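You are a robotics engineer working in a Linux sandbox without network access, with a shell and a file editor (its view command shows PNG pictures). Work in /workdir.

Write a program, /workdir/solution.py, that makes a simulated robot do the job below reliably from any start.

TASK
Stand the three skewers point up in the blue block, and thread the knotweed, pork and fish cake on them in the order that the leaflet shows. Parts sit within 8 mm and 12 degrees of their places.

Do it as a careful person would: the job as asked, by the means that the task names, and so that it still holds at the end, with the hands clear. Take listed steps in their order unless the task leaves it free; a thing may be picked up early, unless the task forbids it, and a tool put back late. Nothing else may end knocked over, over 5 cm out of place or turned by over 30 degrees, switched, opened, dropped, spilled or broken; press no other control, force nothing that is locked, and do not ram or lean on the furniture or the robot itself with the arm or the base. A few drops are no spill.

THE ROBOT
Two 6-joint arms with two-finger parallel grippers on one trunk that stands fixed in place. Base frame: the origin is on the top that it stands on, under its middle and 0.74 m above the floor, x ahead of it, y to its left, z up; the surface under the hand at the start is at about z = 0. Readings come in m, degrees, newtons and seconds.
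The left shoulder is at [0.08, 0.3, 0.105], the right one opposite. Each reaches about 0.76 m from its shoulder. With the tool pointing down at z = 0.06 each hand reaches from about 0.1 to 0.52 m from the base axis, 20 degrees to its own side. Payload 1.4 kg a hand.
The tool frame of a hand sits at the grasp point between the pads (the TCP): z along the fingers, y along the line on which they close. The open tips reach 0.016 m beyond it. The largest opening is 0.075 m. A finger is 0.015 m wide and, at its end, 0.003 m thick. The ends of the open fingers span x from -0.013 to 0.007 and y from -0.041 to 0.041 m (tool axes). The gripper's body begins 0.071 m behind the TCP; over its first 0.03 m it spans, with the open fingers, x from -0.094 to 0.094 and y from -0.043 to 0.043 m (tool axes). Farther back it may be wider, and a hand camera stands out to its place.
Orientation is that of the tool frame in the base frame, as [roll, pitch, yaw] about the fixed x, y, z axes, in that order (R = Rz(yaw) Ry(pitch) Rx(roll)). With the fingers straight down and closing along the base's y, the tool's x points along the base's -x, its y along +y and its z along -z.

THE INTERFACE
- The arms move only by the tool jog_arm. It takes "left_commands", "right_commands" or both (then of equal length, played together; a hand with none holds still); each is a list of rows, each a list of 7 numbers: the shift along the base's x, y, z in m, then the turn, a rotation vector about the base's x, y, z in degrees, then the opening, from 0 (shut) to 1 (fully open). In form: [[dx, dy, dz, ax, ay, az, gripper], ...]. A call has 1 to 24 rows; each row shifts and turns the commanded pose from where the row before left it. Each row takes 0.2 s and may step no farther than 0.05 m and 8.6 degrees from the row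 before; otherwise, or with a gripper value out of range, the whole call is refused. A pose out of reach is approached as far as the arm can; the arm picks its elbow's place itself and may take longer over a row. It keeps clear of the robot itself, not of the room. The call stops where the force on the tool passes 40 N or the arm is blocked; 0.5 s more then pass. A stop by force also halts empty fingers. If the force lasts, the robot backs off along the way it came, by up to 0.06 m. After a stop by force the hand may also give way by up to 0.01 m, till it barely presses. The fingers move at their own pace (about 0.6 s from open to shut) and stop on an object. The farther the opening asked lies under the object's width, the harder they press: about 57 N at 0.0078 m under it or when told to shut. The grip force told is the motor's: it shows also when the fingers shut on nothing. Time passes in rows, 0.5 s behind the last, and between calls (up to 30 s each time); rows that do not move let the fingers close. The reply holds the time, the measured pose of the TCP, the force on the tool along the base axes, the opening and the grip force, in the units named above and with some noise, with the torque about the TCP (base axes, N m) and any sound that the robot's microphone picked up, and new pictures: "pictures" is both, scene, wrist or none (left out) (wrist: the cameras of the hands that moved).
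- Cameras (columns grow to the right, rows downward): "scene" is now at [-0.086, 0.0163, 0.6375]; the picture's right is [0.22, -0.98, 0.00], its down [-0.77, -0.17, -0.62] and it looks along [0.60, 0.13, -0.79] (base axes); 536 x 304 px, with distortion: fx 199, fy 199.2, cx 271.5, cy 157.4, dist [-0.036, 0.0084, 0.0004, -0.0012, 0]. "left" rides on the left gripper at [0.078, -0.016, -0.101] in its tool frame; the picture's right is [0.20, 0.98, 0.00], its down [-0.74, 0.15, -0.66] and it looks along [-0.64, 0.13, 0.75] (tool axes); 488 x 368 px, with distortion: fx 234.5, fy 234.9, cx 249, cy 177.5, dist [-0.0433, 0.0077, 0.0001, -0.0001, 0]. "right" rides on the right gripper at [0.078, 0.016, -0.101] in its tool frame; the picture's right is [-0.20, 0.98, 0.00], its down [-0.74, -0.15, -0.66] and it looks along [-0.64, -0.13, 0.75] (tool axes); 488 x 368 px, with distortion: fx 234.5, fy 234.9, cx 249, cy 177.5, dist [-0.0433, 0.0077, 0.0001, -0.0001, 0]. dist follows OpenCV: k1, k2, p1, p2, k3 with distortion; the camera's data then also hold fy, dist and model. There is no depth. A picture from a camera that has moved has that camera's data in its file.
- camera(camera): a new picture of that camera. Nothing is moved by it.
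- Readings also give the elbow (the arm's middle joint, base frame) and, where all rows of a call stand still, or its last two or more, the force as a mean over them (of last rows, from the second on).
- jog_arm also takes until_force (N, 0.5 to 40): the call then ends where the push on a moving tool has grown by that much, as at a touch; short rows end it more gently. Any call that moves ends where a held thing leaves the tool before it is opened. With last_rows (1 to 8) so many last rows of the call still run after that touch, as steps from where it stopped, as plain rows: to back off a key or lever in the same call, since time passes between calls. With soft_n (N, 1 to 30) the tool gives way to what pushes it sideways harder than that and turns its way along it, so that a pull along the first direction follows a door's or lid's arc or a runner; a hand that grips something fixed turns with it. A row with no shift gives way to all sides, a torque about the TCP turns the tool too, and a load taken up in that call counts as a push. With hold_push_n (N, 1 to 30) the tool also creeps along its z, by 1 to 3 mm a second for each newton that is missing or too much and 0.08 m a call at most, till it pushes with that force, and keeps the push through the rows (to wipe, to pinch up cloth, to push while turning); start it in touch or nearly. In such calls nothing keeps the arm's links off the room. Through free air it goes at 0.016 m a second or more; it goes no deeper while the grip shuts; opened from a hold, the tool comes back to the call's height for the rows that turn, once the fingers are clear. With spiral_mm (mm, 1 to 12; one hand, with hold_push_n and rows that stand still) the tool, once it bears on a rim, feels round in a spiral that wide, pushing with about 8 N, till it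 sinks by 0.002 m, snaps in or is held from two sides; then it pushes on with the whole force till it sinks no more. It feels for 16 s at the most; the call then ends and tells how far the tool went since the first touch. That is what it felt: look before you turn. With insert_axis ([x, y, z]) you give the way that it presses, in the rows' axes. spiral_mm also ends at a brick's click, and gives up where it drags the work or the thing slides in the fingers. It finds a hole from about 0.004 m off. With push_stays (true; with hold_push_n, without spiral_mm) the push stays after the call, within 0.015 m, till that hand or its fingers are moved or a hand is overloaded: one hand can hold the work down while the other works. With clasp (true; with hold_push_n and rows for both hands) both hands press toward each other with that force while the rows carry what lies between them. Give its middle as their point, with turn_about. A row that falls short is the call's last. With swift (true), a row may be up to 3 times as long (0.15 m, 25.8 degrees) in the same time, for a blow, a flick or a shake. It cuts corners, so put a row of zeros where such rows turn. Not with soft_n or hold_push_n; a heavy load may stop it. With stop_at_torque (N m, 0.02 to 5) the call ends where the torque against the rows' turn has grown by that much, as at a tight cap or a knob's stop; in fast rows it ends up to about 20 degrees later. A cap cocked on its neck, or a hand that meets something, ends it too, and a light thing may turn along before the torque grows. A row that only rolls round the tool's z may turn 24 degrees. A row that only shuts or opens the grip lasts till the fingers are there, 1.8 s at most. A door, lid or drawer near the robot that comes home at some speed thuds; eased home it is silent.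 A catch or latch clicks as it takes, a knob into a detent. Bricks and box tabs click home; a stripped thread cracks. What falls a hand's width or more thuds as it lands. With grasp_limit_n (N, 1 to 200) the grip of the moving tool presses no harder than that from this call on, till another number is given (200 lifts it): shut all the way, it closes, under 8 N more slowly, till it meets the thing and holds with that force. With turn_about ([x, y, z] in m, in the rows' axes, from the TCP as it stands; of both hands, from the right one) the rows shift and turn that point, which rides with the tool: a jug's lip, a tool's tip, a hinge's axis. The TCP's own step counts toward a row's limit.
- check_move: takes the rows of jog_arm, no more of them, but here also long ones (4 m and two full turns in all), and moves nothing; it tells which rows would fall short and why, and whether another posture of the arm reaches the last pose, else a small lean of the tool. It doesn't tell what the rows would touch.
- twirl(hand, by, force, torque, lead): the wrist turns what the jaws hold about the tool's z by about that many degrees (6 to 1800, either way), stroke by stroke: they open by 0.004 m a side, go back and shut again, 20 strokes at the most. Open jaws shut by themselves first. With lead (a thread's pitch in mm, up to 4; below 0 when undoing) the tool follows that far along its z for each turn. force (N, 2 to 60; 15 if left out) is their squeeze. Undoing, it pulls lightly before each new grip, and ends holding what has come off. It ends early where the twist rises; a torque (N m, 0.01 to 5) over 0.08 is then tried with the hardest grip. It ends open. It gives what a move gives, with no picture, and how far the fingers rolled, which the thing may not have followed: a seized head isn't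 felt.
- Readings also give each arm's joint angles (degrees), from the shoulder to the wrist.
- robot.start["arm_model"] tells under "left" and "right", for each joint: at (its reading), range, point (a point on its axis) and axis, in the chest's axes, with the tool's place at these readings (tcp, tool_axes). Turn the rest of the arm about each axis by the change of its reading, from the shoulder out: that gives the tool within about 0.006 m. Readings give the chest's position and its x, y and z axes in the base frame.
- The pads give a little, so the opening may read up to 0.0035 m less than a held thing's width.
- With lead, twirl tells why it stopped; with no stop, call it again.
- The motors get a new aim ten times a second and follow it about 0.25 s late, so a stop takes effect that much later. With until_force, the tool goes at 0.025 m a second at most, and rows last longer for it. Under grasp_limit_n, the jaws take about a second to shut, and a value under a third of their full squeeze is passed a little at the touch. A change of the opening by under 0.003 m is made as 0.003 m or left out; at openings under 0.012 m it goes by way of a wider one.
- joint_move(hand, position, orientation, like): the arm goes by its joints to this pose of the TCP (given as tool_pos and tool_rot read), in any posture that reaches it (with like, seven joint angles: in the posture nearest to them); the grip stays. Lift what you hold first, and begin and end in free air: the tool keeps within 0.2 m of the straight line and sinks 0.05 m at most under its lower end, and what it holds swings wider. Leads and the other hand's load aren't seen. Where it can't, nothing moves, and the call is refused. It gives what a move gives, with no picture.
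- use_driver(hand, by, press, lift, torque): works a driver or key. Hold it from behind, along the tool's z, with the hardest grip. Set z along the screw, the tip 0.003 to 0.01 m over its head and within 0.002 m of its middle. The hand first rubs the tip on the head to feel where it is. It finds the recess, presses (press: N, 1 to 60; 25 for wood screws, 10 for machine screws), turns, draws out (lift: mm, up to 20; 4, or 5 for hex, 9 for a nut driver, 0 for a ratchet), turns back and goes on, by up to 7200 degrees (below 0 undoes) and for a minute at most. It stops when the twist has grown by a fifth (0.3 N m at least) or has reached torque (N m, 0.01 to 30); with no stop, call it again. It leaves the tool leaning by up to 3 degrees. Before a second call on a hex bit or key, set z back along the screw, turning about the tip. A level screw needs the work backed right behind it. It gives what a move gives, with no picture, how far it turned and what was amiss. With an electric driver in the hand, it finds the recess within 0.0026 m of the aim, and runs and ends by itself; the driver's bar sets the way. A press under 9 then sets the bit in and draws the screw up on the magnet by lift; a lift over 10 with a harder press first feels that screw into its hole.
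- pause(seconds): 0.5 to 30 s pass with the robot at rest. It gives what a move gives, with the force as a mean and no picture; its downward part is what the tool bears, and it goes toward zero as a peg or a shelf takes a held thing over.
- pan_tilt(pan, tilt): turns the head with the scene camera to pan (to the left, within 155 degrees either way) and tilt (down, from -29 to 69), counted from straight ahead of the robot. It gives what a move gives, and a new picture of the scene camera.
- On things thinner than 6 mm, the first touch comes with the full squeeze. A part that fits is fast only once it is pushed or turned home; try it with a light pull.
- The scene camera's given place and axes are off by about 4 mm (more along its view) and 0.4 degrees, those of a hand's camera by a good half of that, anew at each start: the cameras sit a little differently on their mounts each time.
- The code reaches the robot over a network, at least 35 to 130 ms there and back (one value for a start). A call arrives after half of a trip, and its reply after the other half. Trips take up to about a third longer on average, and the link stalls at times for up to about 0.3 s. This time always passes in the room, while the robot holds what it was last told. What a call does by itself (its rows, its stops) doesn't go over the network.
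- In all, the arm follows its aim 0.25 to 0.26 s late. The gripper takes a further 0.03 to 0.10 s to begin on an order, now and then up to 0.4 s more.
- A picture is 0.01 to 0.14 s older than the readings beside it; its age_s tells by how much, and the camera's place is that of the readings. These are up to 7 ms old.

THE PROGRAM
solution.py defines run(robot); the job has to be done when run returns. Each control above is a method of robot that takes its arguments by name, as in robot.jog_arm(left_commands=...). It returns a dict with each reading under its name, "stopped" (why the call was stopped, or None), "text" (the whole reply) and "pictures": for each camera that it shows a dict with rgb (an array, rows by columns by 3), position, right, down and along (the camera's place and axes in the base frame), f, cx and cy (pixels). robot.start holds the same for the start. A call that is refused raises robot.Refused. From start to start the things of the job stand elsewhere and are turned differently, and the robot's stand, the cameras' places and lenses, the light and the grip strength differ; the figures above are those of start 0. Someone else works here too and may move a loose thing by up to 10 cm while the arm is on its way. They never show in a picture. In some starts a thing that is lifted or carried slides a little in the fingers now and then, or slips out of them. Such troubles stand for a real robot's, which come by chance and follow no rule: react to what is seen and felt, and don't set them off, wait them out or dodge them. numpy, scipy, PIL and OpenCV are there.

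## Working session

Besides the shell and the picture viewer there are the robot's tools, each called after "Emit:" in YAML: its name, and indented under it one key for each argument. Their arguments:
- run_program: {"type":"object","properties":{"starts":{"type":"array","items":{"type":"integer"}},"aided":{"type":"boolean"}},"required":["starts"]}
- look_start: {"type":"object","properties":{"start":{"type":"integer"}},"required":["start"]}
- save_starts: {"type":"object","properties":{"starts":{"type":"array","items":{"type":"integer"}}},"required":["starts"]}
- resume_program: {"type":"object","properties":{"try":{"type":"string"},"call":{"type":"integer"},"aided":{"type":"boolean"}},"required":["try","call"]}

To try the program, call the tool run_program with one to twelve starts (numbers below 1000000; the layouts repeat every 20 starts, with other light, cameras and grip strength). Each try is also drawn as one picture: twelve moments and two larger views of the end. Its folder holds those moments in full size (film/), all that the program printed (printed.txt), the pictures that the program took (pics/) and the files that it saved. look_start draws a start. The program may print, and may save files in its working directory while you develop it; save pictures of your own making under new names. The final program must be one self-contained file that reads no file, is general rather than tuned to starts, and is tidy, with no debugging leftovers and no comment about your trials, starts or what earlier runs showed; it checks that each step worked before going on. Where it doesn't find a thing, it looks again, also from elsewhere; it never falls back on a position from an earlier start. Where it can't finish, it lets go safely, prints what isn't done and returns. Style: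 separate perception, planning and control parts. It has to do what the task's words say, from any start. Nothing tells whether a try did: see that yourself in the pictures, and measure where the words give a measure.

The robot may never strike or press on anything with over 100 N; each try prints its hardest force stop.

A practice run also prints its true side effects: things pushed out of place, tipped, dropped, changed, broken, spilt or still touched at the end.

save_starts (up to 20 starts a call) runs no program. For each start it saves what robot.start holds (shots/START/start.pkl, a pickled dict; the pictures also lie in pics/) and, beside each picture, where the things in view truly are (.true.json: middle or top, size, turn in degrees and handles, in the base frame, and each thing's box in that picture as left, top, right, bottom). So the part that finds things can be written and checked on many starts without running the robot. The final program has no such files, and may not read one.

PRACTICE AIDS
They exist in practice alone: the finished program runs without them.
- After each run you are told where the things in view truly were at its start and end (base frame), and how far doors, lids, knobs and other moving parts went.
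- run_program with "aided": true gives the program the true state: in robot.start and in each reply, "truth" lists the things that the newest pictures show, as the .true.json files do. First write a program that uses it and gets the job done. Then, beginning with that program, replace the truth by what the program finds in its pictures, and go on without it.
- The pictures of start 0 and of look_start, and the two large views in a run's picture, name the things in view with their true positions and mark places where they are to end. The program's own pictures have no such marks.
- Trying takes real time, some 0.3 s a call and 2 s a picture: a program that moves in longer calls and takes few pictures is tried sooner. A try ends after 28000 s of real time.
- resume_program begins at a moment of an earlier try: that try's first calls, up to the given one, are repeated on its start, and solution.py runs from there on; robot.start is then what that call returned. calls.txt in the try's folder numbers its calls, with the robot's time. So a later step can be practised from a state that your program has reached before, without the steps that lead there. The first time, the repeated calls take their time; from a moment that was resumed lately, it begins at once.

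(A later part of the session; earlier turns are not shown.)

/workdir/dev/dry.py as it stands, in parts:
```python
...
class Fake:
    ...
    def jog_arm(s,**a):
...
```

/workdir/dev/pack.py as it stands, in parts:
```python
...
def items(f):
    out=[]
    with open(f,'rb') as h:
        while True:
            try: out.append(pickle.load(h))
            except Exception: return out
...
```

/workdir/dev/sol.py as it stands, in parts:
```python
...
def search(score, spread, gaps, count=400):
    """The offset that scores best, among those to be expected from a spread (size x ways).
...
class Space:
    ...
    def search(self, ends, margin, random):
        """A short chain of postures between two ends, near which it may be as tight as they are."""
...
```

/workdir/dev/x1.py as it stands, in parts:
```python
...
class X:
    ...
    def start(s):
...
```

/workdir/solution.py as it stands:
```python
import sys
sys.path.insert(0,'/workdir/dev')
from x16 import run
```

Emit:
run_program:
  starts: [3,9,12,14,15,16,18,25,47,46,5,7]
  aided: true

```text
start 3: the program ran to its end; ended at 1382 s after 631 calls; force stops 0; side effects: none; picture: runs/032_start3/film.png
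truly, at the start (base frame, m): blue skewer block middle [0.261, 0.009, 0.02], turned -14.0 degrees; bamboo skewer middle [0.236, 0.212, 0.081], turned -93.0 degrees; bamboo skewer middle [0.286, 0.209, 0.081], turned -93.0 degrees; bamboo skewer middle [0.336, 0.207, 0.081], turned -93.0 degrees; pork roll middle [0.228, -0.148, 0.012], turned -90.0 degrees; pork roll middle [0.228, -0.2, 0.012], turned -90.0 degrees; knotweed ring middle [0.228, 0.365, 0.013], turned -90.0 degrees; knotweed ring middle [0.228, 0.313, 0.013], turned -90.0 degrees; fish cake ring middle [0.292, -0.148, 0.012], turned -90.0 degrees; knotweed ring middle [0.292, 0.417, 0.013], turned -90.0 degrees; pork roll middle [0.228, -0.252, 0.012], turned -90.0 degrees; fish cake ring middle [0.292, -0.2, 0.012], turned -90.0 degrees; knotweed ring middle [0.292, 0.365, 0.013], turned -90.0 degrees; fish cake ring middle [0.267, -0.251, 0.012], turned 89.0 degrees; knotweed ring middle [0.314, 0.313, 0.01], turned 83.0 degrees; skewer holder middle [0.289, 0.209, 0.013], turned -93.0 degrees
truly, at the end (base frame, m): blue skewer block middle [0.261, 0.009, 0.02], turned -14.0 degrees; bamboo skewer middle [0.236, 0.212, 0.081], turned -93.0 degrees; bamboo skewer middle [0.286, 0.209, 0.081], turned -93.0 degrees; bamboo skewer middle [0.336, 0.207, 0.081], turned -93.0 degrees; pork roll middle [0.229, -0.147, 0.012], turned -132.0 degrees; knotweed ring middle [0.228, 0.417, 0.013], turned -90.0 degrees; pork roll middle [0.235, -0.208, 0.012], turned -55.0 degrees; knotweed ring middle [0.228, 0.365, 0.013], turned -90.0 degrees; knotweed ring middle [0.228, 0.313, 0.013], turned -90.0 degrees; fish cake ring middle [0.292, -0.148, 0.012], turned -90.0 degrees; knotweed ring middle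 [0.292, 0.417, 0.013], turned -90.0 degrees; pork roll middle [0.23, -0.251, 0.012], turned -103.0 degrees; fish cake ring middle [0.292, -0.2, 0.012], turned -90.0 degrees; knotweed ring middle [0.292, 0.365, 0.013], turned -90.0 degrees; fish cake ring middle [0.267, -0.251, 0.012], turned 89.0 degrees; knotweed ring middle [0.314, 0.313, 0.01], turned 83.0 degrees
[631] Done.
wall 2433 sim 2412 cpu 17 calls 631 pics 16 MB 237

start 9: the program ran to its end; ended at 1505 s after 655 calls; force stops 0; side effects: none; picture: runs/032_start9/film.png
truly, at the start (base frame, m): blue skewer block middle [0.207, -0.006, 0.02], turned -137.0 degrees; bamboo skewer middle [0.199, 0.135, 0.081], turned -86.0 degrees; bamboo skewer middle [0.249, 0.139, 0.081], turned -86.0 degrees; bamboo skewer middle [0.299, 0.143, 0.081], turned -86.0 degrees; pork roll middle [0.228, -0.198, 0.012], turned -90.0 degrees; knotweed ring middle [0.228, 0.367, 0.013], turned -90.0 degrees; pork roll middle [0.228, -0.25, 0.012], turned -90.0 degrees; knotweed ring middle [0.228, 0.315, 0.013], turned -90.0 degrees; knotweed ring middle [0.228, 0.263, 0.013], turned -90.0 degrees; fish cake ring middle [0.292, -0.198, 0.012], turned -90.0 degrees; knotweed ring middle [0.292, 0.367, 0.013], turned -90.0 degrees; pork roll middle [0.23, -0.312, 0.012], turned -102.0 degrees; fish cake ring middle [0.276, -0.257, 0.012], turned 17.0 degrees; knotweed ring middle [0.292, 0.315, 0.013], turned -90.0 degrees; fish cake ring middle [0.292, -0.302, 0.012], turned -90.0 degrees; knotweed ring middle [0.27, 0.282, 0.01], turned 144.0 degrees
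truly, at the end (base frame, m): blue skewer block middle [0.207, -0.006, 0.02], turned -137.0 degrees; bamboo skewer middle [0.199, 0.135, 0.081], turned -86.0 degrees; bamboo skewer middle [0.249, 0.139, 0.081], turned -86.0 degrees; bamboo skewer middle [0.299, 0.143, 0.081], turned -86.0 degrees; pork roll middle [0.228, -0.199, 0.012], turned -72.0 degrees; knotweed ring middle [0.228, 0.367, 0.013], turned -90.0 degrees; pork roll middle [0.214, -0.243, 0.012], turned -138.0 degrees; knotweed ring middle [0.228, 0.315, 0.013], turned -90.0 degrees; knotweed ring middle [0.228, 0.263, 0.013], turned -90.0 degrees; fish cake ring middle [0.292, -0.198, 0.012], turned -90.0 degrees; knotweed ring middle [0.292, 0.367, 0.013], turned -90.0 degrees; pork roll middle [0.23, -0.313, 0.012], turned -128.0 degrees; fish cake ring middle [0.276, -0.257, 0.012], turned 17.0 degrees; knotweed ring middle [0.292, 0.315, 0.013], turned -90.0 degrees; fish cake ring middle [0.292, -0.302, 0.012], turned -90.0 degrees; knotweed ring middle [0.27, 0.282, 0.01], turned 144.0 degrees
[655] Done.
wall 2503 sim 2483 cpu 16 calls 655 pics 16 MB 240

start 12: the program ran to its end; ended at 1361 s after 632 calls; force stops 0; side effects: ks pork1 broken; picture: runs/032_start12/film.png
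truly, at the start (base frame, m): blue skewer block middle [0.271, -0.018, 0.02], turned -54.0 degrees; bamboo skewer middle [0.225, 0.162, 0.081], turned -100.0 degrees; bamboo skewer middle [0.275, 0.153, 0.081], turned -100.0 degrees; bamboo skewer middle [0.324, 0.144, 0.081], turned -100.0 degrees; pork roll middle [0.228, -0.198, 0.012], turned -90.0 degrees; knotweed ring middle [0.228, 0.367, 0.013], turned -90.0 degrees; pork roll middle [0.228, -0.25, 0.012], turned -90.0 degrees; knotweed ring middle [0.228, 0.315, 0.013], turned -90.0 degrees; knotweed ring middle [0.228, 0.263, 0.013], turned -90.0 degrees; fish cake ring middle [0.292, -0.198, 0.012], turned -90.0 degrees; knotweed ring middle [0.292, 0.367, 0.013], turned -90.0 degrees; pork roll middle [0.228, -0.302, 0.012], turned -90.0 degrees; fish cake ring middle [0.292, -0.25, 0.012], turned -90.0 degrees; knotweed ring middle [0.292, 0.315, 0.013], turned -90.0 degrees; fish cake ring middle [0.294, -0.315, 0.012], turned -14.0 degrees; knotweed ring middle [0.292, 0.263, 0.013], turned -90.0 degrees
truly, at the end (base frame, m): blue skewer block middle [0.271, -0.018, 0.02], turned -54.0 degrees; bamboo skewer middle [0.225, 0.162, 0.081], turned -100.0 degrees; bamboo skewer middle [0.275, 0.153, 0.081], turned -100.0 degrees; bamboo skewer middle [0.324, 0.144, 0.081], turned -100.0 degrees; pork roll middle [0.244, -0.2, 0.012], turned -41.0 degrees; knotweed ring middle [0.228, 0.367, 0.013], turned -90.0 degrees; pork roll middle [0.231, -0.251, 0.012], turned -133.0 degrees; knotweed ring middle [0.228, 0.315, 0.013], turned -90.0 degrees; knotweed ring middle [0.228, 0.263, 0.013], turned -90.0 degrees; fish cake ring middle [0.292, -0.198, 0.012], turned -90.0 degrees; knotweed ring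 middle [0.292, 0.367, 0.013], turned -90.0 degrees; pork roll middle [0.228, -0.302, 0.012], turned -4.0 degrees; fish cake ring middle [0.292, -0.25, 0.012], turned -90.0 degrees; knotweed ring middle [0.292, 0.315, 0.013], turned -90.0 degrees; fish cake ring middle [0.294, -0.315, 0.012], turned -14.0 degrees; knotweed ring middle [0.292, 0.263, 0.013], turned -90.0 degrees
[632] Done.
wall 2234 sim 2211 cpu 18 calls 632 pics 16 MB 239

start 14: the program ran to its end; ended at 870 s after 420 calls; force stops 0; side effects: ks pork1 broken; ks pork2 broken; picture: runs/032_start14/film.png
truly, at the start (base frame, m): blue skewer block middle [0.235, 0.076, 0.02], turned 34.0 degrees; bamboo skewer middle [0.214, 0.212, 0.081], turned -86.0 degrees; bamboo skewer middle [0.264, 0.216, 0.081], turned -86.0 degrees; bamboo skewer middle [0.314, 0.22, 0.081], turned -86.0 degrees; pork roll middle [0.228, -0.148, 0.012], turned -90.0 degrees; pork roll middle [0.228, -0.2, 0.012], turned -90.0 degrees; knotweed ring middle [0.228, 0.365, 0.013], turned -90.0 degrees; knotweed ring middle [0.228, 0.313, 0.013], turned -90.0 degrees; fish cake ring middle [0.292, -0.148, 0.012], turned -90.0 degrees; knotweed ring middle [0.292, 0.417, 0.013], turned -90.0 degrees; pork roll middle [0.228, -0.252, 0.012], turned -90.0 degrees; fish cake ring middle [0.292, -0.2, 0.012], turned -90.0 degrees; knotweed ring middle [0.296, 0.378, 0.01], turned 115.0 degrees; fish cake ring middle [0.292, -0.252, 0.012], turned -90.0 degrees; knotweed ring middle [0.28, 0.311, 0.01], turned 127.0 degrees; skewer holder middle [0.266, 0.216, 0.013], turned -86.0 degrees
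truly, at the end (base frame, m): blue skewer block middle [0.235, 0.076, 0.02], turned 34.0 degrees; bamboo skewer middle [0.214, 0.212, 0.081], turned -86.0 degrees; bamboo skewer middle [0.264, 0.216, 0.081], turned -86.0 degrees; bamboo skewer middle [0.314, 0.22, 0.081], turned -86.0 degrees; pork roll middle [0.242, -0.157, 0.012], turned -112.0 degrees; knotweed ring middle [0.228, 0.417, 0.013], turned -90.0 degrees; pork roll middle [0.224, -0.201, 0.012], turned -149.0 degrees; knotweed ring middle [0.228, 0.365, 0.013], turned -90.0 degrees; knotweed ring middle [0.228, 0.313, 0.013], turned -90.0 degrees; fish cake ring middle [0.292, -0.148, 0.012], turned -90.0 degrees; knotweed ring middle [0.292, 0.417, 0.013], turned -90.0 degrees; pork roll middle [0.226, -0.253, 0.012], turned -117.0 degrees; fish cake ring middle [0.292, -0.2, 0.012], turned -90.0 degrees; knotweed ring middle [0.296, 0.378, 0.01], turned 115.0 degrees; fish cake ring middle [0.292, -0.252, 0.012], turned -90.0 degrees; knotweed ring middle [0.28, 0.311, 0.01], turned 127.0 degrees
[420] Done.
wall 1440 sim 1420 cpu 16 calls 420 pics 16 MB 237

start 15: the program ran to its end; ended at 1838 s after 842 calls; force stops 0; side effects: none; picture: runs/032_start15/film.png
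truly, at the start (base frame, m): blue skewer block middle [0.211, 0.13, 0.02], turned 171.0 degrees; bamboo skewer middle [0.202, 0.273, 0.081], turned -92.0 degrees; bamboo skewer middle [0.252, 0.272, 0.081], turned -92.0 degrees; bamboo skewer middle [0.302, 0.27, 0.081], turned -92.0 degrees; pork roll middle [0.228, -0.098, 0.012], turned -90.0 degrees; pork roll middle [0.228, -0.15, 0.012], turned -90.0 degrees; knotweed ring middle [0.228, 0.363, 0.013], turned -90.0 degrees; fish cake ring middle [0.292, -0.098, 0.012], turned -90.0 degrees; knotweed ring middle [0.292, 0.467, 0.013], turned -90.0 degrees; pork roll middle [0.228, -0.202, 0.012], turned -90.0 degrees; fish cake ring middle [0.292, -0.15, 0.012], turned -90.0 degrees; fish cake ring middle [0.292, -0.202, 0.012], turned -90.0 degrees; knotweed ring middle [0.265, 0.359, 0.01], turned -168.0 degrees; skewer holder middle [0.254, 0.272, 0.013], turned -92.0 degrees; knotweed ring tray middle [0.26, 0.415, 0.009], turned -90.0 degrees; skewer leaflet middle [0.5, 0.091, 0.133], turned -90.0 degrees
truly, at the end (base frame, m): blue skewer block middle [0.211, 0.13, 0.02], turned 171.0 degrees; bamboo skewer middle [0.202, 0.273, 0.081], turned -92.0 degrees; bamboo skewer middle [0.252, 0.272, 0.081], turned -92.0 degrees; bamboo skewer middle [0.302, 0.27, 0.081], turned -92.0 degrees; pork roll middle [0.229, -0.098, 0.012], turned -93.0 degrees; knotweed ring middle [0.228, 0.467, 0.013], turned -90.0 degrees; pork roll middle [0.23, -0.147, 0.012], turned -104.0 degrees; knotweed ring middle [0.224, 0.428, 0.01], turned -159.0 degrees; knotweed ring middle [0.228, 0.363, 0.013], turned -90.0 degrees; fish cake ring middle [0.292, -0.098, 0.012], turned -90.0 degrees; knotweed ring middle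 [0.292, 0.467, 0.013], turned -90.0 degrees; pork roll middle [0.228, -0.203, 0.012], turned 62.0 degrees; fish cake ring middle [0.292, -0.15, 0.012], turned -90.0 degrees; knotweed ring middle [0.268, 0.432, 0.01], turned 141.0 degrees; fish cake ring middle [0.292, -0.202, 0.012], turned -90.0 degrees; knotweed ring middle [0.265, 0.359, 0.01], turned -168.0 degrees
[842] Done.
wall 3274 sim 3249 cpu 18 calls 842 pics 16 MB 237

start 16: the program ran to its end; ended at 1795 s after 814 calls; force stops 0; side effects: none; picture: runs/032_start16/film.png
truly, at the start (base frame, m): blue skewer block middle [0.279, 0.053, 0.02], turned 66.0 degrees; bamboo skewer middle [0.282, 0.201, 0.081], turned -88.0 degrees; bamboo skewer middle [0.332, 0.203, 0.081], turned -88.0 degrees; bamboo skewer middle [0.382, 0.205, 0.081], turned -88.0 degrees; pork roll middle [0.278, -0.148, 0.012], turned -90.0 degrees; pork roll middle [0.278, -0.2, 0.012], turned -90.0 degrees; knotweed ring middle [0.301, 0.364, 0.01], turned -7.0 degrees; knotweed ring middle [0.278, 0.313, 0.013], turned -90.0 degrees; fish cake ring middle [0.342, -0.148, 0.012], turned -90.0 degrees; knotweed ring middle [0.342, 0.417, 0.013], turned -90.0 degrees; pork roll middle [0.278, -0.252, 0.012], turned -90.0 degrees; fish cake ring middle [0.342, -0.2, 0.012], turned -90.0 degrees; knotweed ring middle [0.342, 0.365, 0.013], turned -90.0 degrees; fish cake ring middle [0.342, -0.252, 0.012], turned -90.0 degrees; knotweed ring middle [0.342, 0.313, 0.013], turned -90.0 degrees; skewer holder middle [0.334, 0.203, 0.013], turned -88.0 degrees
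truly, at the end (base frame, m): blue skewer block middle [0.279, 0.053, 0.02], turned 66.0 degrees; bamboo skewer middle [0.282, 0.201, 0.081], turned -88.0 degrees; bamboo skewer middle [0.332, 0.203, 0.081], turned -88.0 degrees; bamboo skewer middle [0.382, 0.205, 0.081], turned -88.0 degrees; pork roll middle [0.279, -0.149, 0.012], turned -33.0 degrees; knotweed ring middle [0.278, 0.417, 0.013], turned -90.0 degrees; pork roll middle [0.278, -0.201, 0.012], turned -139.0 degrees; knotweed ring middle [0.301, 0.364, 0.01], turned -7.0 degrees; knotweed ring middle [0.278, 0.313, 0.013], turned -90.0 degrees; fish cake ring middle [0.342, -0.148, 0.012], turned -90.0 degrees; knotweed ring middle [0.342, 0.417, 0.013], turned -90.0 degrees; pork roll middle [0.279, -0.253, 0.012], turned -81.0 degrees; fish cake ring middle [0.343, -0.2, 0.012], turned -90.0 degrees; knotweed ring middle [0.342, 0.365, 0.013], turned -90.0 degrees; fish cake ring middle [0.343, -0.252, 0.012], turned -90.0 degrees; knotweed ring middle [0.342, 0.313, 0.013], turned -90.0 degrees
[814] Done.
wall 2988 sim 2966 cpu 18 calls 814 pics 16 MB 237

start 18: the program ran to its end; ended at 1310 s after 606 calls; force stops 0; side effects: none; picture: runs/032_start18/film.png
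truly, at the start (base frame, m): blue skewer block middle [0.263, -0.005, 0.02], turned -71.0 degrees; bamboo skewer middle [0.26, 0.146, 0.081], turned -83.0 degrees; bamboo skewer middle [0.31, 0.152, 0.081], turned -83.0 degrees; bamboo skewer middle [0.359, 0.157, 0.081], turned -83.0 degrees; pork roll middle [0.278, -0.198, 0.012], turned -90.0 degrees; knotweed ring middle [0.278, 0.367, 0.013], turned -90.0 degrees; pork roll middle [0.278, -0.25, 0.012], turned -90.0 degrees; knotweed ring middle [0.275, 0.3, 0.01], turned 75.0 degrees; knotweed ring middle [0.278, 0.263, 0.013], turned -90.0 degrees; fish cake ring middle [0.342, -0.198, 0.012], turned -90.0 degrees; knotweed ring middle [0.342, 0.367, 0.013], turned -90.0 degrees; pork roll middle [0.278, -0.302, 0.012], turned -90.0 degrees; fish cake ring middle [0.353, -0.251, 0.012], turned -157.0 degrees; knotweed ring middle [0.342, 0.315, 0.013], turned -90.0 degrees; fish cake ring middle [0.342, -0.302, 0.012], turned -90.0 degrees; knotweed ring middle [0.342, 0.263, 0.013], turned -90.0 degrees
truly, at the end (base frame, m): blue skewer block middle [0.263, -0.005, 0.02], turned -71.0 degrees; bamboo skewer middle [0.26, 0.146, 0.081], turned -83.0 degrees; bamboo skewer middle [0.31, 0.152, 0.081], turned -83.0 degrees; bamboo skewer middle [0.359, 0.157, 0.081], turned -83.0 degrees; pork roll middle [0.291, -0.205, 0.012], turned -118.0 degrees; knotweed ring middle [0.278, 0.367, 0.013], turned -90.0 degrees; pork roll middle [0.279, -0.249, 0.012], turned -89.0 degrees; knotweed ring middle [0.275, 0.3, 0.01], turned 75.0 degrees; knotweed ring middle [0.278, 0.263, 0.013], turned -90.0 degrees; fish cake ring middle [0.342, -0.197, 0.012], turned -90.0 degrees; knotweed ring middle [0.342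, 0.367, 0.013], turned -90.0 degrees; pork roll middle [0.279, -0.301, 0.012], turned -69.0 degrees; fish cake ring middle [0.353, -0.25, 0.012], turned -157.0 degrees; knotweed ring middle [0.342, 0.315, 0.013], turned -90.0 degrees; fish cake ring middle [0.342, -0.301, 0.012], turned -90.0 degrees; knotweed ring middle [0.342, 0.263, 0.013], turned -90.0 degrees
[606] Done.
wall 2202 sim 2182 cpu 17 calls 606 pics 16 MB 238

start 25: the program ran to its end; ended at 1455 s after 731 calls; force stops 0; side effects: ks pork1 broken; picture: runs/032_start25/film.png
truly, at the start (base frame, m): blue skewer block middle [0.268, -0.089, 0.02], turned 6.0 degrees; bamboo skewer middle [0.284, 0.03, 0.081], turned -88.0 degrees; bamboo skewer middle [0.334, 0.032, 0.081], turned -88.0 degrees; bamboo skewer middle [0.384, 0.034, 0.081], turned -88.0 degrees; pork roll middle [0.278, -0.298, 0.012], turned -90.0 degrees; knotweed ring middle [0.297, 0.27, 0.013], turned -95.0 degrees; pork roll middle [0.278, -0.35, 0.012], turned -90.0 degrees; knotweed ring middle [0.321, 0.224, 0.01], turned -59.0 degrees; knotweed ring middle [0.277, 0.162, 0.01], turned 34.0 degrees; fish cake ring middle [0.342, -0.298, 0.012], turned -90.0 degrees; knotweed ring middle [0.361, 0.264, 0.013], turned -95.0 degrees; pork roll middle [0.278, -0.402, 0.012], turned -90.0 degrees; fish cake ring middle [0.342, -0.35, 0.012], turned -90.0 degrees; knotweed ring middle [0.356, 0.212, 0.013], turned -95.0 degrees; fish cake ring middle [0.332, -0.4, 0.012], turned -177.0 degrees; knotweed ring middle [0.328, 0.157, 0.01], turned 85.0 degrees
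truly, at the end (base frame, m): blue skewer block middle [0.268, -0.089, 0.02], turned 6.0 degrees; bamboo skewer middle [0.284, 0.03, 0.081], turned -88.0 degrees; bamboo skewer middle [0.334, 0.032, 0.081], turned -88.0 degrees; bamboo skewer middle [0.384, 0.034, 0.081], turned -88.0 degrees; pork roll middle [0.279, -0.298, 0.012], turned -111.0 degrees; knotweed ring middle [0.297, 0.27, 0.013], turned -95.0 degrees; pork roll middle [0.279, -0.349, 0.012], turned -94.0 degrees; knotweed ring middle [0.321, 0.224, 0.01], turned -59.0 degrees; knotweed ring middle [0.277, 0.162, 0.01], turned 34.0 degrees; fish cake ring middle [0.342, -0.298, 0.012], turned -90.0 degrees; knotweed ring middle [0.361, 0.264, 0.013], turned -95.0 degrees; pork roll middle [0.287, -0.413, 0.012], turned -134.0 degrees; fish cake ring middle [0.342, -0.35, 0.012], turned -90.0 degrees; knotweed ring middle [0.356, 0.212, 0.013], turned -95.0 degrees; fish cake ring middle [0.332, -0.4, 0.012], turned -177.0 degrees; knotweed ring middle [0.328, 0.157, 0.01], turned 85.0 degrees
[731] Done.
wall 2373 sim 2352 cpu 17 calls 731 pics 16 MB 241

start 47: the program ran to its end; ended at 1234 s after 617 calls; force stops 0; side effects: ks pork0 broken; ks pork1 broken; picture: runs/032_start47/film.png
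truly, at the start (base frame, m): blue skewer block middle [0.226, -0.049, 0.02], turned 112.0 degrees; bamboo skewer middle [0.231, 0.1, 0.081], turned -89.0 degrees; bamboo skewer middle [0.281, 0.101, 0.081], turned -89.0 degrees; bamboo skewer middle [0.331, 0.102, 0.081], turned -89.0 degrees; pork roll middle [0.228, -0.248, 0.012], turned -90.0 degrees; knotweed ring middle [0.228, 0.317, 0.013], turned -90.0 degrees; pork roll middle [0.228, -0.3, 0.012], turned -90.0 degrees; knotweed ring middle [0.255, 0.257, 0.01], turned -10.0 degrees; knotweed ring middle [0.228, 0.213, 0.013], turned -90.0 degrees; fish cake ring middle [0.292, -0.248, 0.012], turned -90.0 degrees; knotweed ring middle [0.292, 0.317, 0.013], turned -90.0 degrees; pork roll middle [0.228, -0.352, 0.012], turned -90.0 degrees; fish cake ring middle [0.292, -0.3, 0.012], turned -90.0 degrees; knotweed ring middle [0.292, 0.265, 0.013], turned -90.0 degrees; fish cake ring middle [0.292, -0.352, 0.012], turned -90.0 degrees; knotweed ring middle [0.292, 0.213, 0.013], turned -90.0 degrees
truly, at the end (base frame, m): blue skewer block middle [0.226, -0.049, 0.02], turned 112.0 degrees; bamboo skewer middle [0.231, 0.1, 0.081], turned -89.0 degrees; bamboo skewer middle [0.281, 0.101, 0.081], turned -89.0 degrees; bamboo skewer middle [0.331, 0.102, 0.081], turned -89.0 degrees; pork roll middle [0.225, -0.246, 0.012], turned -146.0 degrees; knotweed ring middle [0.228, 0.317, 0.013], turned -90.0 degrees; pork roll middle [0.228, -0.301, 0.012], turned -87.0 degrees; knotweed ring middle [0.255, 0.257, 0.01], turned -10.0 degrees; knotweed ring middle [0.228, 0.213, 0.013], turned -90.0 degrees; fish cake ring middle [0.292, -0.248, 0.012], turned -90.0 degrees; knotweed ring middle [0.292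, 0.317, 0.013], turned -90.0 degrees; pork roll middle [0.229, -0.352, 0.012], turned -118.0 degrees; fish cake ring middle [0.292, -0.3, 0.012], turned -90.0 degrees; knotweed ring middle [0.292, 0.265, 0.013], turned -90.0 degrees; fish cake ring middle [0.292, -0.352, 0.012], turned -90.0 degrees; knotweed ring middle [0.292, 0.213, 0.013], turned -90.0 degrees
[617] Done.
wall 2048 sim 2028 cpu 17 calls 617 pics 16 MB 237

start 46: the program ran to its end; ended at 1786 s after 810 calls; force stops 0; side effects: none; picture: runs/032_start46/film.png
truly, at the start (base frame, m): blue skewer block middle [0.316, -0.012, 0.02], turned 135.0 degrees; bamboo skewer middle [0.263, 0.13, 0.081], turned -91.0 degrees; bamboo skewer middle [0.313, 0.129, 0.081], turned -91.0 degrees; bamboo skewer middle [0.363, 0.128, 0.081], turned -91.0 degrees; pork roll middle [0.278, -0.198, 0.012], turned -90.0 degrees; knotweed ring middle [0.278, 0.367, 0.013], turned -90.0 degrees; pork roll middle [0.278, -0.25, 0.012], turned -90.0 degrees; knotweed ring middle [0.278, 0.315, 0.013], turned -90.0 degrees; knotweed ring middle [0.276, 0.282, 0.01], turned 108.0 degrees; fish cake ring middle [0.342, -0.198, 0.012], turned -90.0 degrees; knotweed ring middle [0.342, 0.367, 0.013], turned -90.0 degrees; pork roll middle [0.289, -0.315, 0.012], turned 88.0 degrees; fish cake ring middle [0.342, -0.25, 0.012], turned -90.0 degrees; knotweed ring middle [0.318, 0.304, 0.01], turned 138.0 degrees; fish cake ring middle [0.342, -0.302, 0.012], turned -90.0 degrees; knotweed ring middle [0.361, 0.319, 0.01], turned 69.0 degrees
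truly, at the end (base frame, m): blue skewer block middle [0.316, -0.012, 0.02], turned 135.0 degrees; bamboo skewer middle [0.263, 0.13, 0.081], turned -91.0 degrees; bamboo skewer middle [0.313, 0.129, 0.081], turned -91.0 degrees; bamboo skewer middle [0.363, 0.128, 0.081], turned -91.0 degrees; pork roll middle [0.279, -0.197, 0.012], turned -90.0 degrees; knotweed ring middle [0.278, 0.367, 0.013], turned -90.0 degrees; pork roll middle [0.278, -0.251, 0.012], turned -142.0 degrees; knotweed ring middle [0.278, 0.315, 0.013], turned -90.0 degrees; knotweed ring middle [0.276, 0.282, 0.01], turned 108.0 degrees; fish cake ring middle [0.341, -0.198, 0.012], turned -90.0 degrees; knotweed ring middle [0.342, 0.367, 0.013], turned -90.0 degrees; pork roll middle [0.288, -0.315, 0.012], turned 159.0 degrees; fish cake ring middle [0.341, -0.25, 0.012], turned -90.0 degrees; knotweed ring middle [0.318, 0.304, 0.01], turned 138.0 degrees; fish cake ring middle [0.341, -0.302, 0.012], turned -90.0 degrees; knotweed ring middle [0.361, 0.319, 0.01], turned 69.0 degrees
[810] Done.
wall 3156 sim 3130 cpu 18 calls 810 pics 16 MB 237

start 5: the program ran to its end; ended at 1691 s after 755 calls; force stops 0; side effects: ks pork2 broken; picture: runs/032_start5/film.png
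truly, at the start (base frame, m): blue skewer block middle [0.268, -0.089, 0.02], turned 6.0 degrees; bamboo skewer middle [0.284, 0.03, 0.081], turned -88.0 degrees; bamboo skewer middle [0.334, 0.032, 0.081], turned -88.0 degrees; bamboo skewer middle [0.384, 0.034, 0.081], turned -88.0 degrees; pork roll middle [0.278, -0.298, 0.012], turned -90.0 degrees; knotweed ring middle [0.297, 0.27, 0.013], turned -95.0 degrees; pork roll middle [0.278, -0.35, 0.012], turned -90.0 degrees; knotweed ring middle [0.321, 0.224, 0.01], turned -59.0 degrees; knotweed ring middle [0.277, 0.162, 0.01], turned 34.0 degrees; fish cake ring middle [0.342, -0.298, 0.012], turned -90.0 degrees; knotweed ring middle [0.361, 0.264, 0.013], turned -95.0 degrees; pork roll middle [0.278, -0.402, 0.012], turned -90.0 degrees; fish cake ring middle [0.342, -0.35, 0.012], turned -90.0 degrees; knotweed ring middle [0.356, 0.212, 0.013], turned -95.0 degrees; fish cake ring middle [0.332, -0.4, 0.012], turned -177.0 degrees; knotweed ring middle [0.328, 0.157, 0.01], turned 85.0 degrees
truly, at the end (base frame, m): blue skewer block middle [0.268, -0.089, 0.02], turned 6.0 degrees; bamboo skewer middle [0.284, 0.03, 0.081], turned -88.0 degrees; bamboo skewer middle [0.334, 0.032, 0.081], turned -88.0 degrees; bamboo skewer middle [0.384, 0.034, 0.081], turned -88.0 degrees; pork roll middle [0.278, -0.298, 0.012], turned -127.0 degrees; knotweed ring middle [0.297, 0.27, 0.013], turned -95.0 degrees; pork roll middle [0.273, -0.362, 0.012], turned -110.0 degrees; knotweed ring middle [0.321, 0.224, 0.01], turned -59.0 degrees; knotweed ring middle [0.277, 0.162, 0.01], turned 34.0 degrees; fish cake ring middle [0.342, -0.298, 0.012], turned -90.0 degrees; knotweed ring middle [0.361, 0.264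, 0.013], turned -95.0 degrees; pork roll middle [0.279, -0.404, 0.012], turned -150.0 degrees; fish cake ring middle [0.342, -0.35, 0.012], turned -90.0 degrees; knotweed ring middle [0.356, 0.212, 0.013], turned -95.0 degrees; fish cake ring middle [0.332, -0.4, 0.012], turned -177.0 degrees; knotweed ring middle [0.328, 0.157, 0.01], turned 85.0 degrees
[755] Done.
wall 2784 sim 2765 cpu 17 calls 755 pics 16 MB 237

start 7: the program ran to its end; ended at 1797 s after 814 calls; force stops 0; side effects: none; picture: runs/032_start7/film.png
truly, at the start (base frame, m): blue skewer block middle [0.226, -0.049, 0.02], turned 112.0 degrees; bamboo skewer middle [0.231, 0.1, 0.081], turned -89.0 degrees; bamboo skewer middle [0.281, 0.101, 0.081], turned -89.0 degrees; bamboo skewer middle [0.331, 0.102, 0.081], turned -89.0 degrees; pork roll middle [0.228, -0.248, 0.012], turned -90.0 degrees; knotweed ring middle [0.228, 0.317, 0.013], turned -90.0 degrees; pork roll middle [0.228, -0.3, 0.012], turned -90.0 degrees; knotweed ring middle [0.255, 0.257, 0.01], turned -10.0 degrees; knotweed ring middle [0.228, 0.213, 0.013], turned -90.0 degrees; fish cake ring middle [0.292, -0.248, 0.012], turned -90.0 degrees; knotweed ring middle [0.292, 0.317, 0.013], turned -90.0 degrees; pork roll middle [0.228, -0.352, 0.012], turned -90.0 degrees; fish cake ring middle [0.292, -0.3, 0.012], turned -90.0 degrees; knotweed ring middle [0.292, 0.265, 0.013], turned -90.0 degrees; fish cake ring middle [0.292, -0.352, 0.012], turned -90.0 degrees; knotweed ring middle [0.292, 0.213, 0.013], turned -90.0 degrees
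truly, at the end (base frame, m): blue skewer block middle [0.226, -0.049, 0.02], turned 112.0 degrees; bamboo skewer middle [0.231, 0.1, 0.081], turned -89.0 degrees; bamboo skewer middle [0.281, 0.101, 0.081], turned -89.0 degrees; bamboo skewer middle [0.331, 0.102, 0.081], turned -89.0 degrees; pork roll middle [0.228, -0.246, 0.012], turned 57.0 degrees; knotweed ring middle [0.228, 0.317, 0.013], turned -90.0 degrees; pork roll middle [0.227, -0.299, 0.012], turned -151.0 degrees; knotweed ring middle [0.255, 0.257, 0.01], turned -10.0 degrees; knotweed ring middle [0.228, 0.213, 0.013], turned -90.0 degrees; fish cake ring middle [0.293, -0.248, 0.012], turned -90.0 degrees; knotweed ring middle [0.292, 0.317, 0.013], turned -90.0 degrees; pork roll middle [0.227, -0.351, 0.012], turned -115.0 degrees; fish cake ring middle [0.293, -0.3, 0.012], turned -90.0 degrees; knotweed ring middle [0.292, 0.265, 0.013], turned -90.0 degrees; fish cake ring middle [0.293, -0.352, 0.012], turned -90.0 degrees; knotweed ring middle [0.292, 0.213, 0.013], turned -90.0 degrees
[814] Done.
wall 3213 sim 3190 cpu 18 calls 814 pics 16 MB 243
```

```bash
cd /workdir; cat > tmp/l2.py <<'E'
import glob,re,sys,collections
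import numpy as np
R=collections.defaultdict(list);N=collections.Counter();C=collections.Counter()
for f in sorted(glob.glob(f'/workdir/runs/{sys.argv[1]}_*/notes.txt')):
    for l in open(f):
        m=re.match(r'\[\d+\] G (\d) (\(.*?\)) (\d+) (.*)',l)
        if m:
            s=f.split('/')[-2][9:];T=m[4].split()
            print(m[2],s,m[1],len(T),'lost',m[4].count('LOST'),'none',m[4].count('NONE'),'|',T[0],'|',' '.join(T[-3:]) if len(T)<32 or 'NONE' in m[4] else '')
            for i,t in enumerate(T):
                C[m[2]]+=t.count(',')+1
                q=re.search(r'([\d.]+)/([\d.]+)!?~([\d.]+)>([\d.]+)/([\d.]+)(LOST)?',t)
                if q: R[m[2]].append((float(q[1]),float(q[2]),float(q[4]),float(q[5]),bool(q[6]),t.count(','),i))
for v,r in R.items():
    r=np.array(r,float);print(v,len(r),'closings',C[v],'lost',r[:,4].sum(),'first',(r[:,6]==0).sum(),r[r[:,6]==0,4].sum())
    for lo,hi in((0,23.7),(23.7,24.2),(24.2,24.75),(24.75,25.15),(25.15,30)):
        print('  op',lo,hi,end=': ')
        for a,b in((0,.95),(.95,1.45),(1.45,2.5),(2.5,20)):
            k=(r[:,0]>lo)&(r[:,0]<=hi)&(r[:,1]>a)&(r[:,1]<=b);print('%d/%d'%(r[k,4].sum(),k.sum()),end='  ')
        print()
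E
python3 tmp/l2.py 032
```

```text
(A) 12 0 15 lost 3 none 0 | 24.1/1.4~1.0>24.1/1.1 | 24.1/2.0~3.8>24.4/3.1 24.6/0.7~2.3>25.0/2.8 25.0/2.2~0.1>24.8/0.1LOSTGONE
(B) 12 1 25 lost 1 none 2 | 25.0/1.0,24.1/1.0~0.5>24.1/1.0 | 24.4/0.1,24.4/0.0,25.4/0.1,23.5/0.9~0.8>23.5/0.7 24.6/0.2,24.6/0.1,24.6/0.1,23.5/0.1NONE 24.6/0.1,25.6/0.0,24.6/0.0,23.5/0.0NONE
(A) 12 2 32 lost 1 none 0 | 24.8/1.5!~0.8>24.8/1.1 | 
(A) 14 0 27 lost 1 none 0 | 24.4/2.4~4.0>24.8/3.9 | 25.4/1.0,24.6/1.7!~1.3>24.6/1.5 24.8/0.6~2.1>25.0/1.2 23.3/3.7~0.0>23.1/0.1LOSTGONE
(B) 14 1 15 lost 1 none 2 | 24.4/1.0~0.4>24.4/0.6 | 19.7/25.0~0.7>24.6/0.0LOST 24.6/0.3,24.6/0.0,24.6/0.1,24.6/0.1,23.5/0.1NONE 24.6/0.0,24.6/0.1,24.6/0.1,23.5/0.1NONE
(A) 14 2 4 lost 1 none 2 | 24.8/1.5~0.1>24.8/0.8 | 25.8/1.1,23.3/6.0!~0.1>24.8/0.1LOST 24.8/0.0,24.8/0.0,24.8/0.0,23.7/0.0,23.7/0.2NONE 24.8/0.1,24.8/0.2,24.8/0.1,23.7/0.2,24.8/0.1NONE
(B) 15 0 32 lost 5 none 2 | 24.4/1.7~3.3>24.6/3.0 | 24.4/0.0,25.4/0.0,24.4/0.1,23.6/0.8~0.7>23.6/0.9 24.6/0.1,25.6/0.0,24.6/0.0,23.8/0.6~0.8>23.8/0.6 23.8/0.0,23.8/0.1,23.8/0.0,23.8/0.0,24.8/0.1NONE
(A) 15 1 32 lost 3 none 0 | 24.0/1.7~3.9>24.4/3.2 | 
(B) 15 2 32 lost 4 none 0 | 24.8/1.5~1.8>24.8/1.8 | 
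(A) 16 0 32 lost 6 none 0 | 24.4/1.9!~2.0>24.4/2.0 | 
(B) 16 1 32 lost 3 none 0 | 24.6/1.8~1.1>24.6/1.9 | 
(A) 16 2 32 lost 0 none 0 | 24.1/1.4~1.6>24.1/1.1 | 
(B) 18 0 4 lost 1 none 0 | 24.3/2.0~2.8>24.6/3.9 | 25.3/0.2,25.3/0.1,24.6/1.6~1.4>24.6/2.3 25.0/9.7~1.4>23.4/1.5 24.3/7.8~0.0>23.0/0.1LOSTGONE
(A) 18 1 32 lost 1 none 0 | 25.3/1.1,25.3/0.2,24.3/1.3~2.8>25.0/3.3 | 
(B) 18 2 32 lost 4 none 0 | 24.6/1.5!~1.4>24.6/1.4 | 
(A) 25 0 32 lost 2 none 0 | 25.2/1.4,24.6/2.2~1.2>24.6/2.1 | 
(B) 25 1 32 lost 2 none 6 | 24.4/4.0~3.2>24.4/3.3 | 24.8/0.7~0.5>24.8/0.2 24.8/0.5,24.8/0.1,23.9/1.5~1.1>23.9/1.2 24.1/1.0~0.7>24.1/1.5
(A) 25 2 12 lost 1 none 0 | 24.4/1.5~2.2>24.6/3.0 | 24.4/2.4~1.6>24.8/3.3 24.8/1.1~1.2>25.0/1.0 23.5/4.5~0.0>22.7/0.2LOSTGONE
(A) 3 0 32 lost 1 none 0 | 24.1/1.6~1.7>24.1/1.7 | 
(B) 3 1 10 lost 1 none 0 | 24.5/0.9~2.0>24.5/2.7 | 24.1/1.4~3.1>24.5/3.4 25.2/1.5,24.1/1.9~1.9>24.5/2.4 24.5/7.4~0.2>24.5/0.1LOSTGONE
(A) 3 2 32 lost 2 none 0 | 25.2/1.4,25.2/0.6,24.5/1.9~3.4>24.8/2.8 | 
(A) 46 0 32 lost 0 none 0 | 24.4/1.2~1.3>24.4/1.8 | 
(B) 46 1 32 lost 4 none 0 | 24.4/1.0~1.7>24.4/1.0 | 
(A) 46 2 32 lost 0 none 0 | 24.8/1.1~0.7>24.8/1.9 | 
(B) 47 0 24 lost 3 none 2 | 25.1/0.8,24.2/1.3~0.9>24.2/0.3 | 24.5/7.7~0.1>24.8/0.0LOST 24.8/0.0,24.8/0.1,24.8/0.1,23.8/0.3,23.8/0.1NONE 23.8/0.1,23.8/0.1,23.8/0.1,23.8/0.1,25.0/0.1NONE
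(A) 47 1 8 lost 2 none 4 | 22.6/7.7!~0.1>24.4/0.0LOST | 24.7/0.1,24.7/0.0,24.7/0.1,23.8/0.6~0.6>23.8/0.9 23.8/0.1,24.8/0.0,24.8/0.0,23.8/0.1,23.8/0.0NONE 23.8/0.1,24.8/0.0,25.0/0.1,23.9/0.1,23.9/0.0NONE
(B) 47 2 32 lost 1 none 0 | 24.1/1.3~3.2>24.5/2.6 | 
(B) 5 0 32 lost 4 none 0 | 24.4/2.1~1.7>24.4/1.4 | 
(A) 5 1 26 lost 2 none 0 | 24.1/1.3~1.3>24.1/1.3 | 23.9/1.0~1.3>23.9/1.5 25.2/1.0,24.4/0.9~1.2>24.4/1.2 24.8/1.3~0.3>24.4/0.3LOSTGONE
(B) 5 2 32 lost 4 none 0 | 24.6/1.5~1.5>24.6/0.3 | 
(B) 7 0 32 lost 2 none 0 | 24.3/1.3~1.6>24.3/1.2 | 
(A) 7 1 32 lost 3 none 0 | 23.9/1.4~1.1>23.9/1.4 | 
(B) 7 2 32 lost 0 none 0 | 25.5/11.2~1.4>24.7/1.7 | 
(B) 9 0 32 lost 2 none 0 | 25.1/0.0,24.3/1.0~2.4>24.7/4.0 | 
(A) 9 1 16 lost 2 none 0 | 24.7/1.2~1.8>24.9/1.8 | 24.5/1.8~1.4>24.5/2.1 24.9/1.4~2.2>24.9/2.0 24.9/1.2~0.1>24.7/0.1LOSTGONE
(B) 9 2 32 lost 1 none 0 | 24.9/1.5~1.6>24.9/1.6 | 
(A) 454 closings 668 lost 31.0 first 18 1.0
  op 0 23.7: 1/1  0/1  1/3  12/12  
  op 23.7 24.2: 0/10  0/47  0/42  0/2  
  op 24.2 24.75: 2/21  2/79  0/93  0/11  
  op 24.75 25.15: 1/17  7/68  4/45  0/1  
  op 25.15 30: 0/0  0/0  0/0  1/1  
(B) 480 closings 690 lost 43.0 first 18 0.0
  op 0 23.7: 1/3  0/10  6/10  15/27  
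  op 23.7 24.2: 0/14  1/36  0/32  3/9  
  op 24.2 24.75: 1/31  1/91  2/108  5/18  
  op 24.75 25.15: 1/16  2/40  0/26  0/3  
  op 25.15 30: 0/0  0/0  0/0  1/2  
```

```bash
cd /workdir; head -1 dev/x1[0-4].py; ls runs | awk -F_ '{print $1}' | uniq -c | tail -9; cat tmp/pl.py; sed -n 1,60p dev/x13.py
```

```text
==> dev/x10.py <==
"""pork: variants of closing, repeated until it breaks"""

==> dev/x11.py <==
"""pork: variants of closing, repeated until it breaks"""

==> dev/x12.py <==
"""pork: shallow closings, with lifts, repeated until it dents"""

==> dev/x13.py <==
"""pork: closings under a force limit, with lifts, repeated until it dents"""

==> dev/x14.py <==
"""jaws in free air: small steps"""
     10 023
      8 024
     12 025
     10 027
     12 028
      2 029
      2 030
      9 031
     12 032
import numpy as np,cv2
def scat(x,y,xr,yr,title,c=None,w=620,h=330):
    im=np.full((h,w,3),255,np.uint8)
    X=lambda v:int(40+(v-xr[0])/(xr[1]-xr[0])*(w-50));Y=lambda v:int(h-22-(v-yr[0])/(yr[1]-yr[0])*(h-40))
    for v in np.linspace(*xr,7): cv2.line(im,(X(v),18),(X(v),h-22),(225,)*3);cv2.putText(im,'%g'%round(v,1),(X(v)-12,h-6),0,.4,(0,0,0))
    for v in np.linspace(*yr,6): cv2.line(im,(40,Y(v)),(w-10,Y(v)),(225,)*3);cv2.putText(im,'%g'%round(v,1),(2,Y(v)+4),0,.4,(0,0,0))
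    for i,(a,b) in enumerate(zip(x,y)): cv2.circle(im,(X(a),Y(b)),1,(200,60,0) if c is None else tuple(int(v) for v in c[i]),-1)
    cv2.putText(im,title,(45,13),0,.45,(0,0,0));return im
"""pork: closings under a force limit, with lifts, repeated until it dents"""
import wrap,sol,pickle,os
from sol import *
import wrap
from wrap import note
VARIANTS=[(1,0,0),(2,0,0),(1,22,0),(1,24,31)]
CYCLES=48
def carry_out(self):
    world,hands=self.world,self.hands.values()
    rnd=np.random.default_rng(int(self.link.readings['left_tool_pos'][2]*1e4)+int(self.link.readings['right_tool_pos'][0]*1e5))
    index=0
    while True:
        try: os.mkdir(f'/workdir/tmp/x13_{index}');break
        except FileExistsError: index+=1
        except OSError: index=int(rnd.integers(12));break
    self.overview()
    world.things=[Thing("skewer","holder",in_slot("holder",i)[0]) for i in range(SKEWERS)]
    self.attempt(self.take_stock)
    hand=self.hands['right'];self.attempt(self.calibrate,self.hands['left'],2);self.attempt(self.calibrate,hand,5)
    world.stacks=[Stack(['pork']*4) for _ in range(3)]
    self.attempt(self.scan_trays)
    self.rest(self.hands['left'])
    def go(w,n=2,**k):
        hand.jaws=w/1000;st=hand.send(np.zeros((n,6)),**k)
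        return '%.1f/%.1f%s'%(hand.opening*1000,hand.read('grasp_force'),'!'*bool(st))
    def truth(p):
        r=self.link.call('camera',camera='right');return min((t for t in r['truth'] if t['name']=='pork roll'),key=lambda t:length(np.array(t['centre'])-p),default=None)
    f=lambda:'>%.1f/%.1f'%(hand.opening*1000,hand.read('grasp_force'))
    for k,ring in enumerate(sorted(world.loose('pork'),key=lambda r:-r.local[1,3])):
        v=VARIANTS[(index*3+k)%len(VARIANTS)];out=[];zero=0
        try:
            poses=dict(ring_grasps(ring.local))[30];g=ring_gaps(world,hand,ring,poses,.039)
            best=np.argsort(-(np.minimum(g,.006)-strain(hand,poses)))[0]
            pick=Pick(0,hand,ring,inverse(ring.local)@poses[best],.039,RING_LIFT);pl=ring.local
            world.note_rings(self.approach(pick));goal=shifted(poses[best],(ring.local-pl)[:3,3])
            hand.slide(shifted(goal,.03*UP));hand.slide(goal,.008);hand.settle(goal,PAD,.001,2)
            goal0=goal;c=ring.local[:3,3]
            for cyc in range(CYCLES):
                goal=on_table(c[0],c[1],rnd.uniform(-15,15)*DEG)@on_table(-c[0],-c[1],0)@goal0@frame(origin=[0,rnd.uniform(-.0012,.0012),0])
                hand.slide(goal,.012)
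                if v[2]: go(v[2],1)
                r=go(v[1],6 if v[1] else 2,grasp_limit_n=v[0])
                hand.slide(shifted(goal,.014*UP),.007);r+=f()
                low=hand.read('grasp_force')<.35 or hand.opening<.0212
                if low:
                    t=truth(hand.pose[:3,3]);z=t['centre'][2]*1000 if t else -1;r+='(z%.0f)'%z
                    zero=zero+1 if z<16 or hand.opening<.0212 else 0
                else: zero=0
                out.append(r)
                if zero>2: break
                if zero and z<16: go(36,grasp_limit_n=200)
                hand.slide(shifted(goal,.001*UP),.007)
                go(float(rnd.choice([34,39])),1,grasp_limit_n=200)
            go(39,grasp_limit_n=200);hand.slide(shifted(goal,.045*UP))
        except Setback as e: note('G SET',e)
        note('G',k,v,len(out),*out)
Job.carry_out=carry_out
run=wrap.run
```

```bash
cd /workdir; cat dev/x14.py; for f in runs/030_*/notes.txt; do echo $f; head -c 2500 $f; echo; done | cut -c1-420 | head -40
```

```text
"""jaws in free air: small steps"""
import numpy as np
def run(robot):
    F=open('notes.txt','w')
    def note(*a): print(*a,file=F,flush=True)
    def go(w,n=1,dz=0,**k):
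        return robot.jog_arm(right_commands=[[0,0,dz,0,0,0,w/75]]*n,**k)['right_opening']*1000
    for name,d,n,lim in (('a',.7,1,1),('b',1.0,1,1),('c',1.3,1,1),('d',1.0,1,None),('e',1.0,3,1),('f',1.0,1,5),('g',1.0,1,12)):
        out=[]
        for i in range(5):
            go(40,1,grasp_limit_n=200);w=go(33,1);s=[]
            for j in range(6):
                k={'grasp_limit_n':lim or 1} if lim or not j else {}
                v=go(w-d,n,**k);s.append('%.1f'%(w-v));w=v
            out.append(','.join(s))
        note(name,d,n,lim,*out)
runs/030_start22/notes.txt
a 0.7 1 1 0.0,0.0,0.0,0.0,0.0,0.0 0.0,0.0,0.0,0.0,0.0,0.0 0.0,0.0,0.0,0.0,0.0,0.0 0.0,0.0,0.0,0.0,0.0,0.0 0.0,0.0,0.0,0.0,0.0,0.0
b 1.0 1 1 1.0,1.1,1.0,2.9,3.1,1.0 1.0,1.1,1.0,0.8,1.0,1.1 1.0,1.1,1.0,0.8,3.1,0.8 1.0,0.8,1.0,1.1,1.0,1.1 1.0,0.8,1.0,1.1,1.0,1.1
c 1.3 1 1 1.0,0.8,1.0,2.9,1.0,3.2 3.1,2.9,3.1,2.9,3.1,3.1 1.0,3.9,2.9,1.0,1.1,1.0 2.8,1.1,1.0,1.1,1.0,3.9 2.8,1.1,1.0,1.1,2.8,1.1
d 1.0 1 None 2.8,1.6,0.8,1.0,1.1,3.1 1.1,1.0,1.1,1.0,0.8,1.0 1.1,1.0,2.9,3.1,2.9,3.1 3.2,2.8,1.1,2.8,1.1,2.8 3.1,0.8,1.0,1.1,1.0,1.0
e 1.0 3 1 1.0,1.1,1.0,0.8,1.0,1.1 1.0,1.1,1.0,0.8,1.0,1.1 1.0,1.1,1.0,0.8,1.0,1.1 1.0,1.1,1.0,2.9,1.0,2.6 1.1,1.0,0.8,3.1,3.1,0.8
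f 1.0 1 5 0.0,0.0,0.0,0.0,0.0,0.0 0.0,0.0,0.0,0.0,0.0,0.0 0.0,0.0,0.0,0.0,0.0,0.0 0.0,0.0,0.0,0.0,0.0,0.0 0.0,0.0,0.0,0.0,0.0,0.0
g 1.0 1 12 0.0,0.0,0.0,0.0,0.0,0.0 0.0,0.0,0.0,0.0,0.0,0.0 0.0,0.0,0.0,0.0,0.0,0.0 0.0,0.0,0.0,0.0,0.0,0.0 0.0,0.0,0.0,0.0,0.0,0.0

runs/030_start3/notes.txt
a 0.7 1 1 0.0,0.0,0.0,0.0,0.0,0.0 0.0,0.0,0.0,0.0,0.0,0.0 0.0,0.0,0.0,0.0,0.0,0.0 0.0,0.0,0.0,0.0,0.0,0.0 0.0,0.0,0.0,0.0,0.0,0.0
b 1.0 1 1 1.0,1.1,1.0,1.0,1.0,2.7 1.0,1.1,1.0,3.0,2.8,1.0 1.0,1.1,3.0,1.0,1.1,0.6 1.0,1.1,3.0,1.0,1.1,2.7 1.0,1.1,1.0,3.0,1.1,0.6
c 1.3 1 1 1.0,1.1,1.0,1.0,1.0,1.0 1.0,3.1,1.0,1.0,3.8,0.0 1.0,1.1,0.6,1.1,3.0,3.1 1.0,1.0,3.1,1.0,1.0,3.7 1.0,1.0,1.0,1.0,1.1,1.0
d 1.0 1 None 1.0,3.0,3.1,3.1,0.6,1.1 3.0,1.0,1.1,1.0,3.0,2.8 1.0,1.0,1.0,1.0,1.1,1.0 1.0,3.0,3.1,0.0,3.1,1.0 3.0,3.1,0.0,3.1,3.0,0.0
e 1.0 3 1 1.0,1.1,1.0,1.0,1.0,1.0 1.0,1.1,3.0,2.7,1.1,1.0 1.0,1.1,1.0,1.0,0.3,1.1 1.0,1.0,1.0,1.0,0.0,3.1 1.0,1.0,1.0,1.0,1.1,1.3
f 1.0 1 5 0.0,0.0,0.0,0.0,0.0,0.0 0.0,0.0,0.0,0.0,0.0,0.0 0.0,0.0,0.0,0.0,0.0,0.0 0.0,0.0,0.0,0.0,0.0,0.0 0.0,0.0,0.0,0.0,0.0,0.0
g 1.0 1 12 0.0,0.0,0.0,0.0,0.0,0.0 0.0,0.0,0.0,0.0,0.0,0.0 0.0,0.0,0.0,0.0,0.0,0.0 0.0,0.0,0.0,0.0,0.0,0.0 0.0,0.0,0.0,0.0,0.0,0.0
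```

```bash
cd /workdir; cat > dev/x17.py <<'E'
"""jaws in free air: where one row under a limit ends"""
import numpy as np
def run(robot):
    F=open('notes.txt','w')
    rnd=np.random.default_rng(int(robot.start['left_tool_pos'][2]*1e4)+int(robot.start['right_tool_pos'][0]*1e5))
    def go(w,n=1,dz=0,**k):
        return robot.jog_arm(right_commands=[[0,0,dz,0,0,0,w/75]]*n,**k)['right_opening']*1000
    for i in range(170):
        lim=[1,2,5][i%3];S=[31.3,34.3][rnd.integers(2)];a=rnd.uniform(23.6,27.2)
        s=go(S,1,grasp_limit_n=200);e=go(a,1,grasp_limit_n=lim);f=go(a,3,dz=.004*(-1)**i)
        print(lim,S,'%.2f %.1f %.1f %.1f'%(a,s,e,f),file=F,flush=True)
E
printf "import sys\nsys.path.insert(0,'/workdir/dev')\nfrom x17 import run\n" > solution.py
```

```text
(no output)
```

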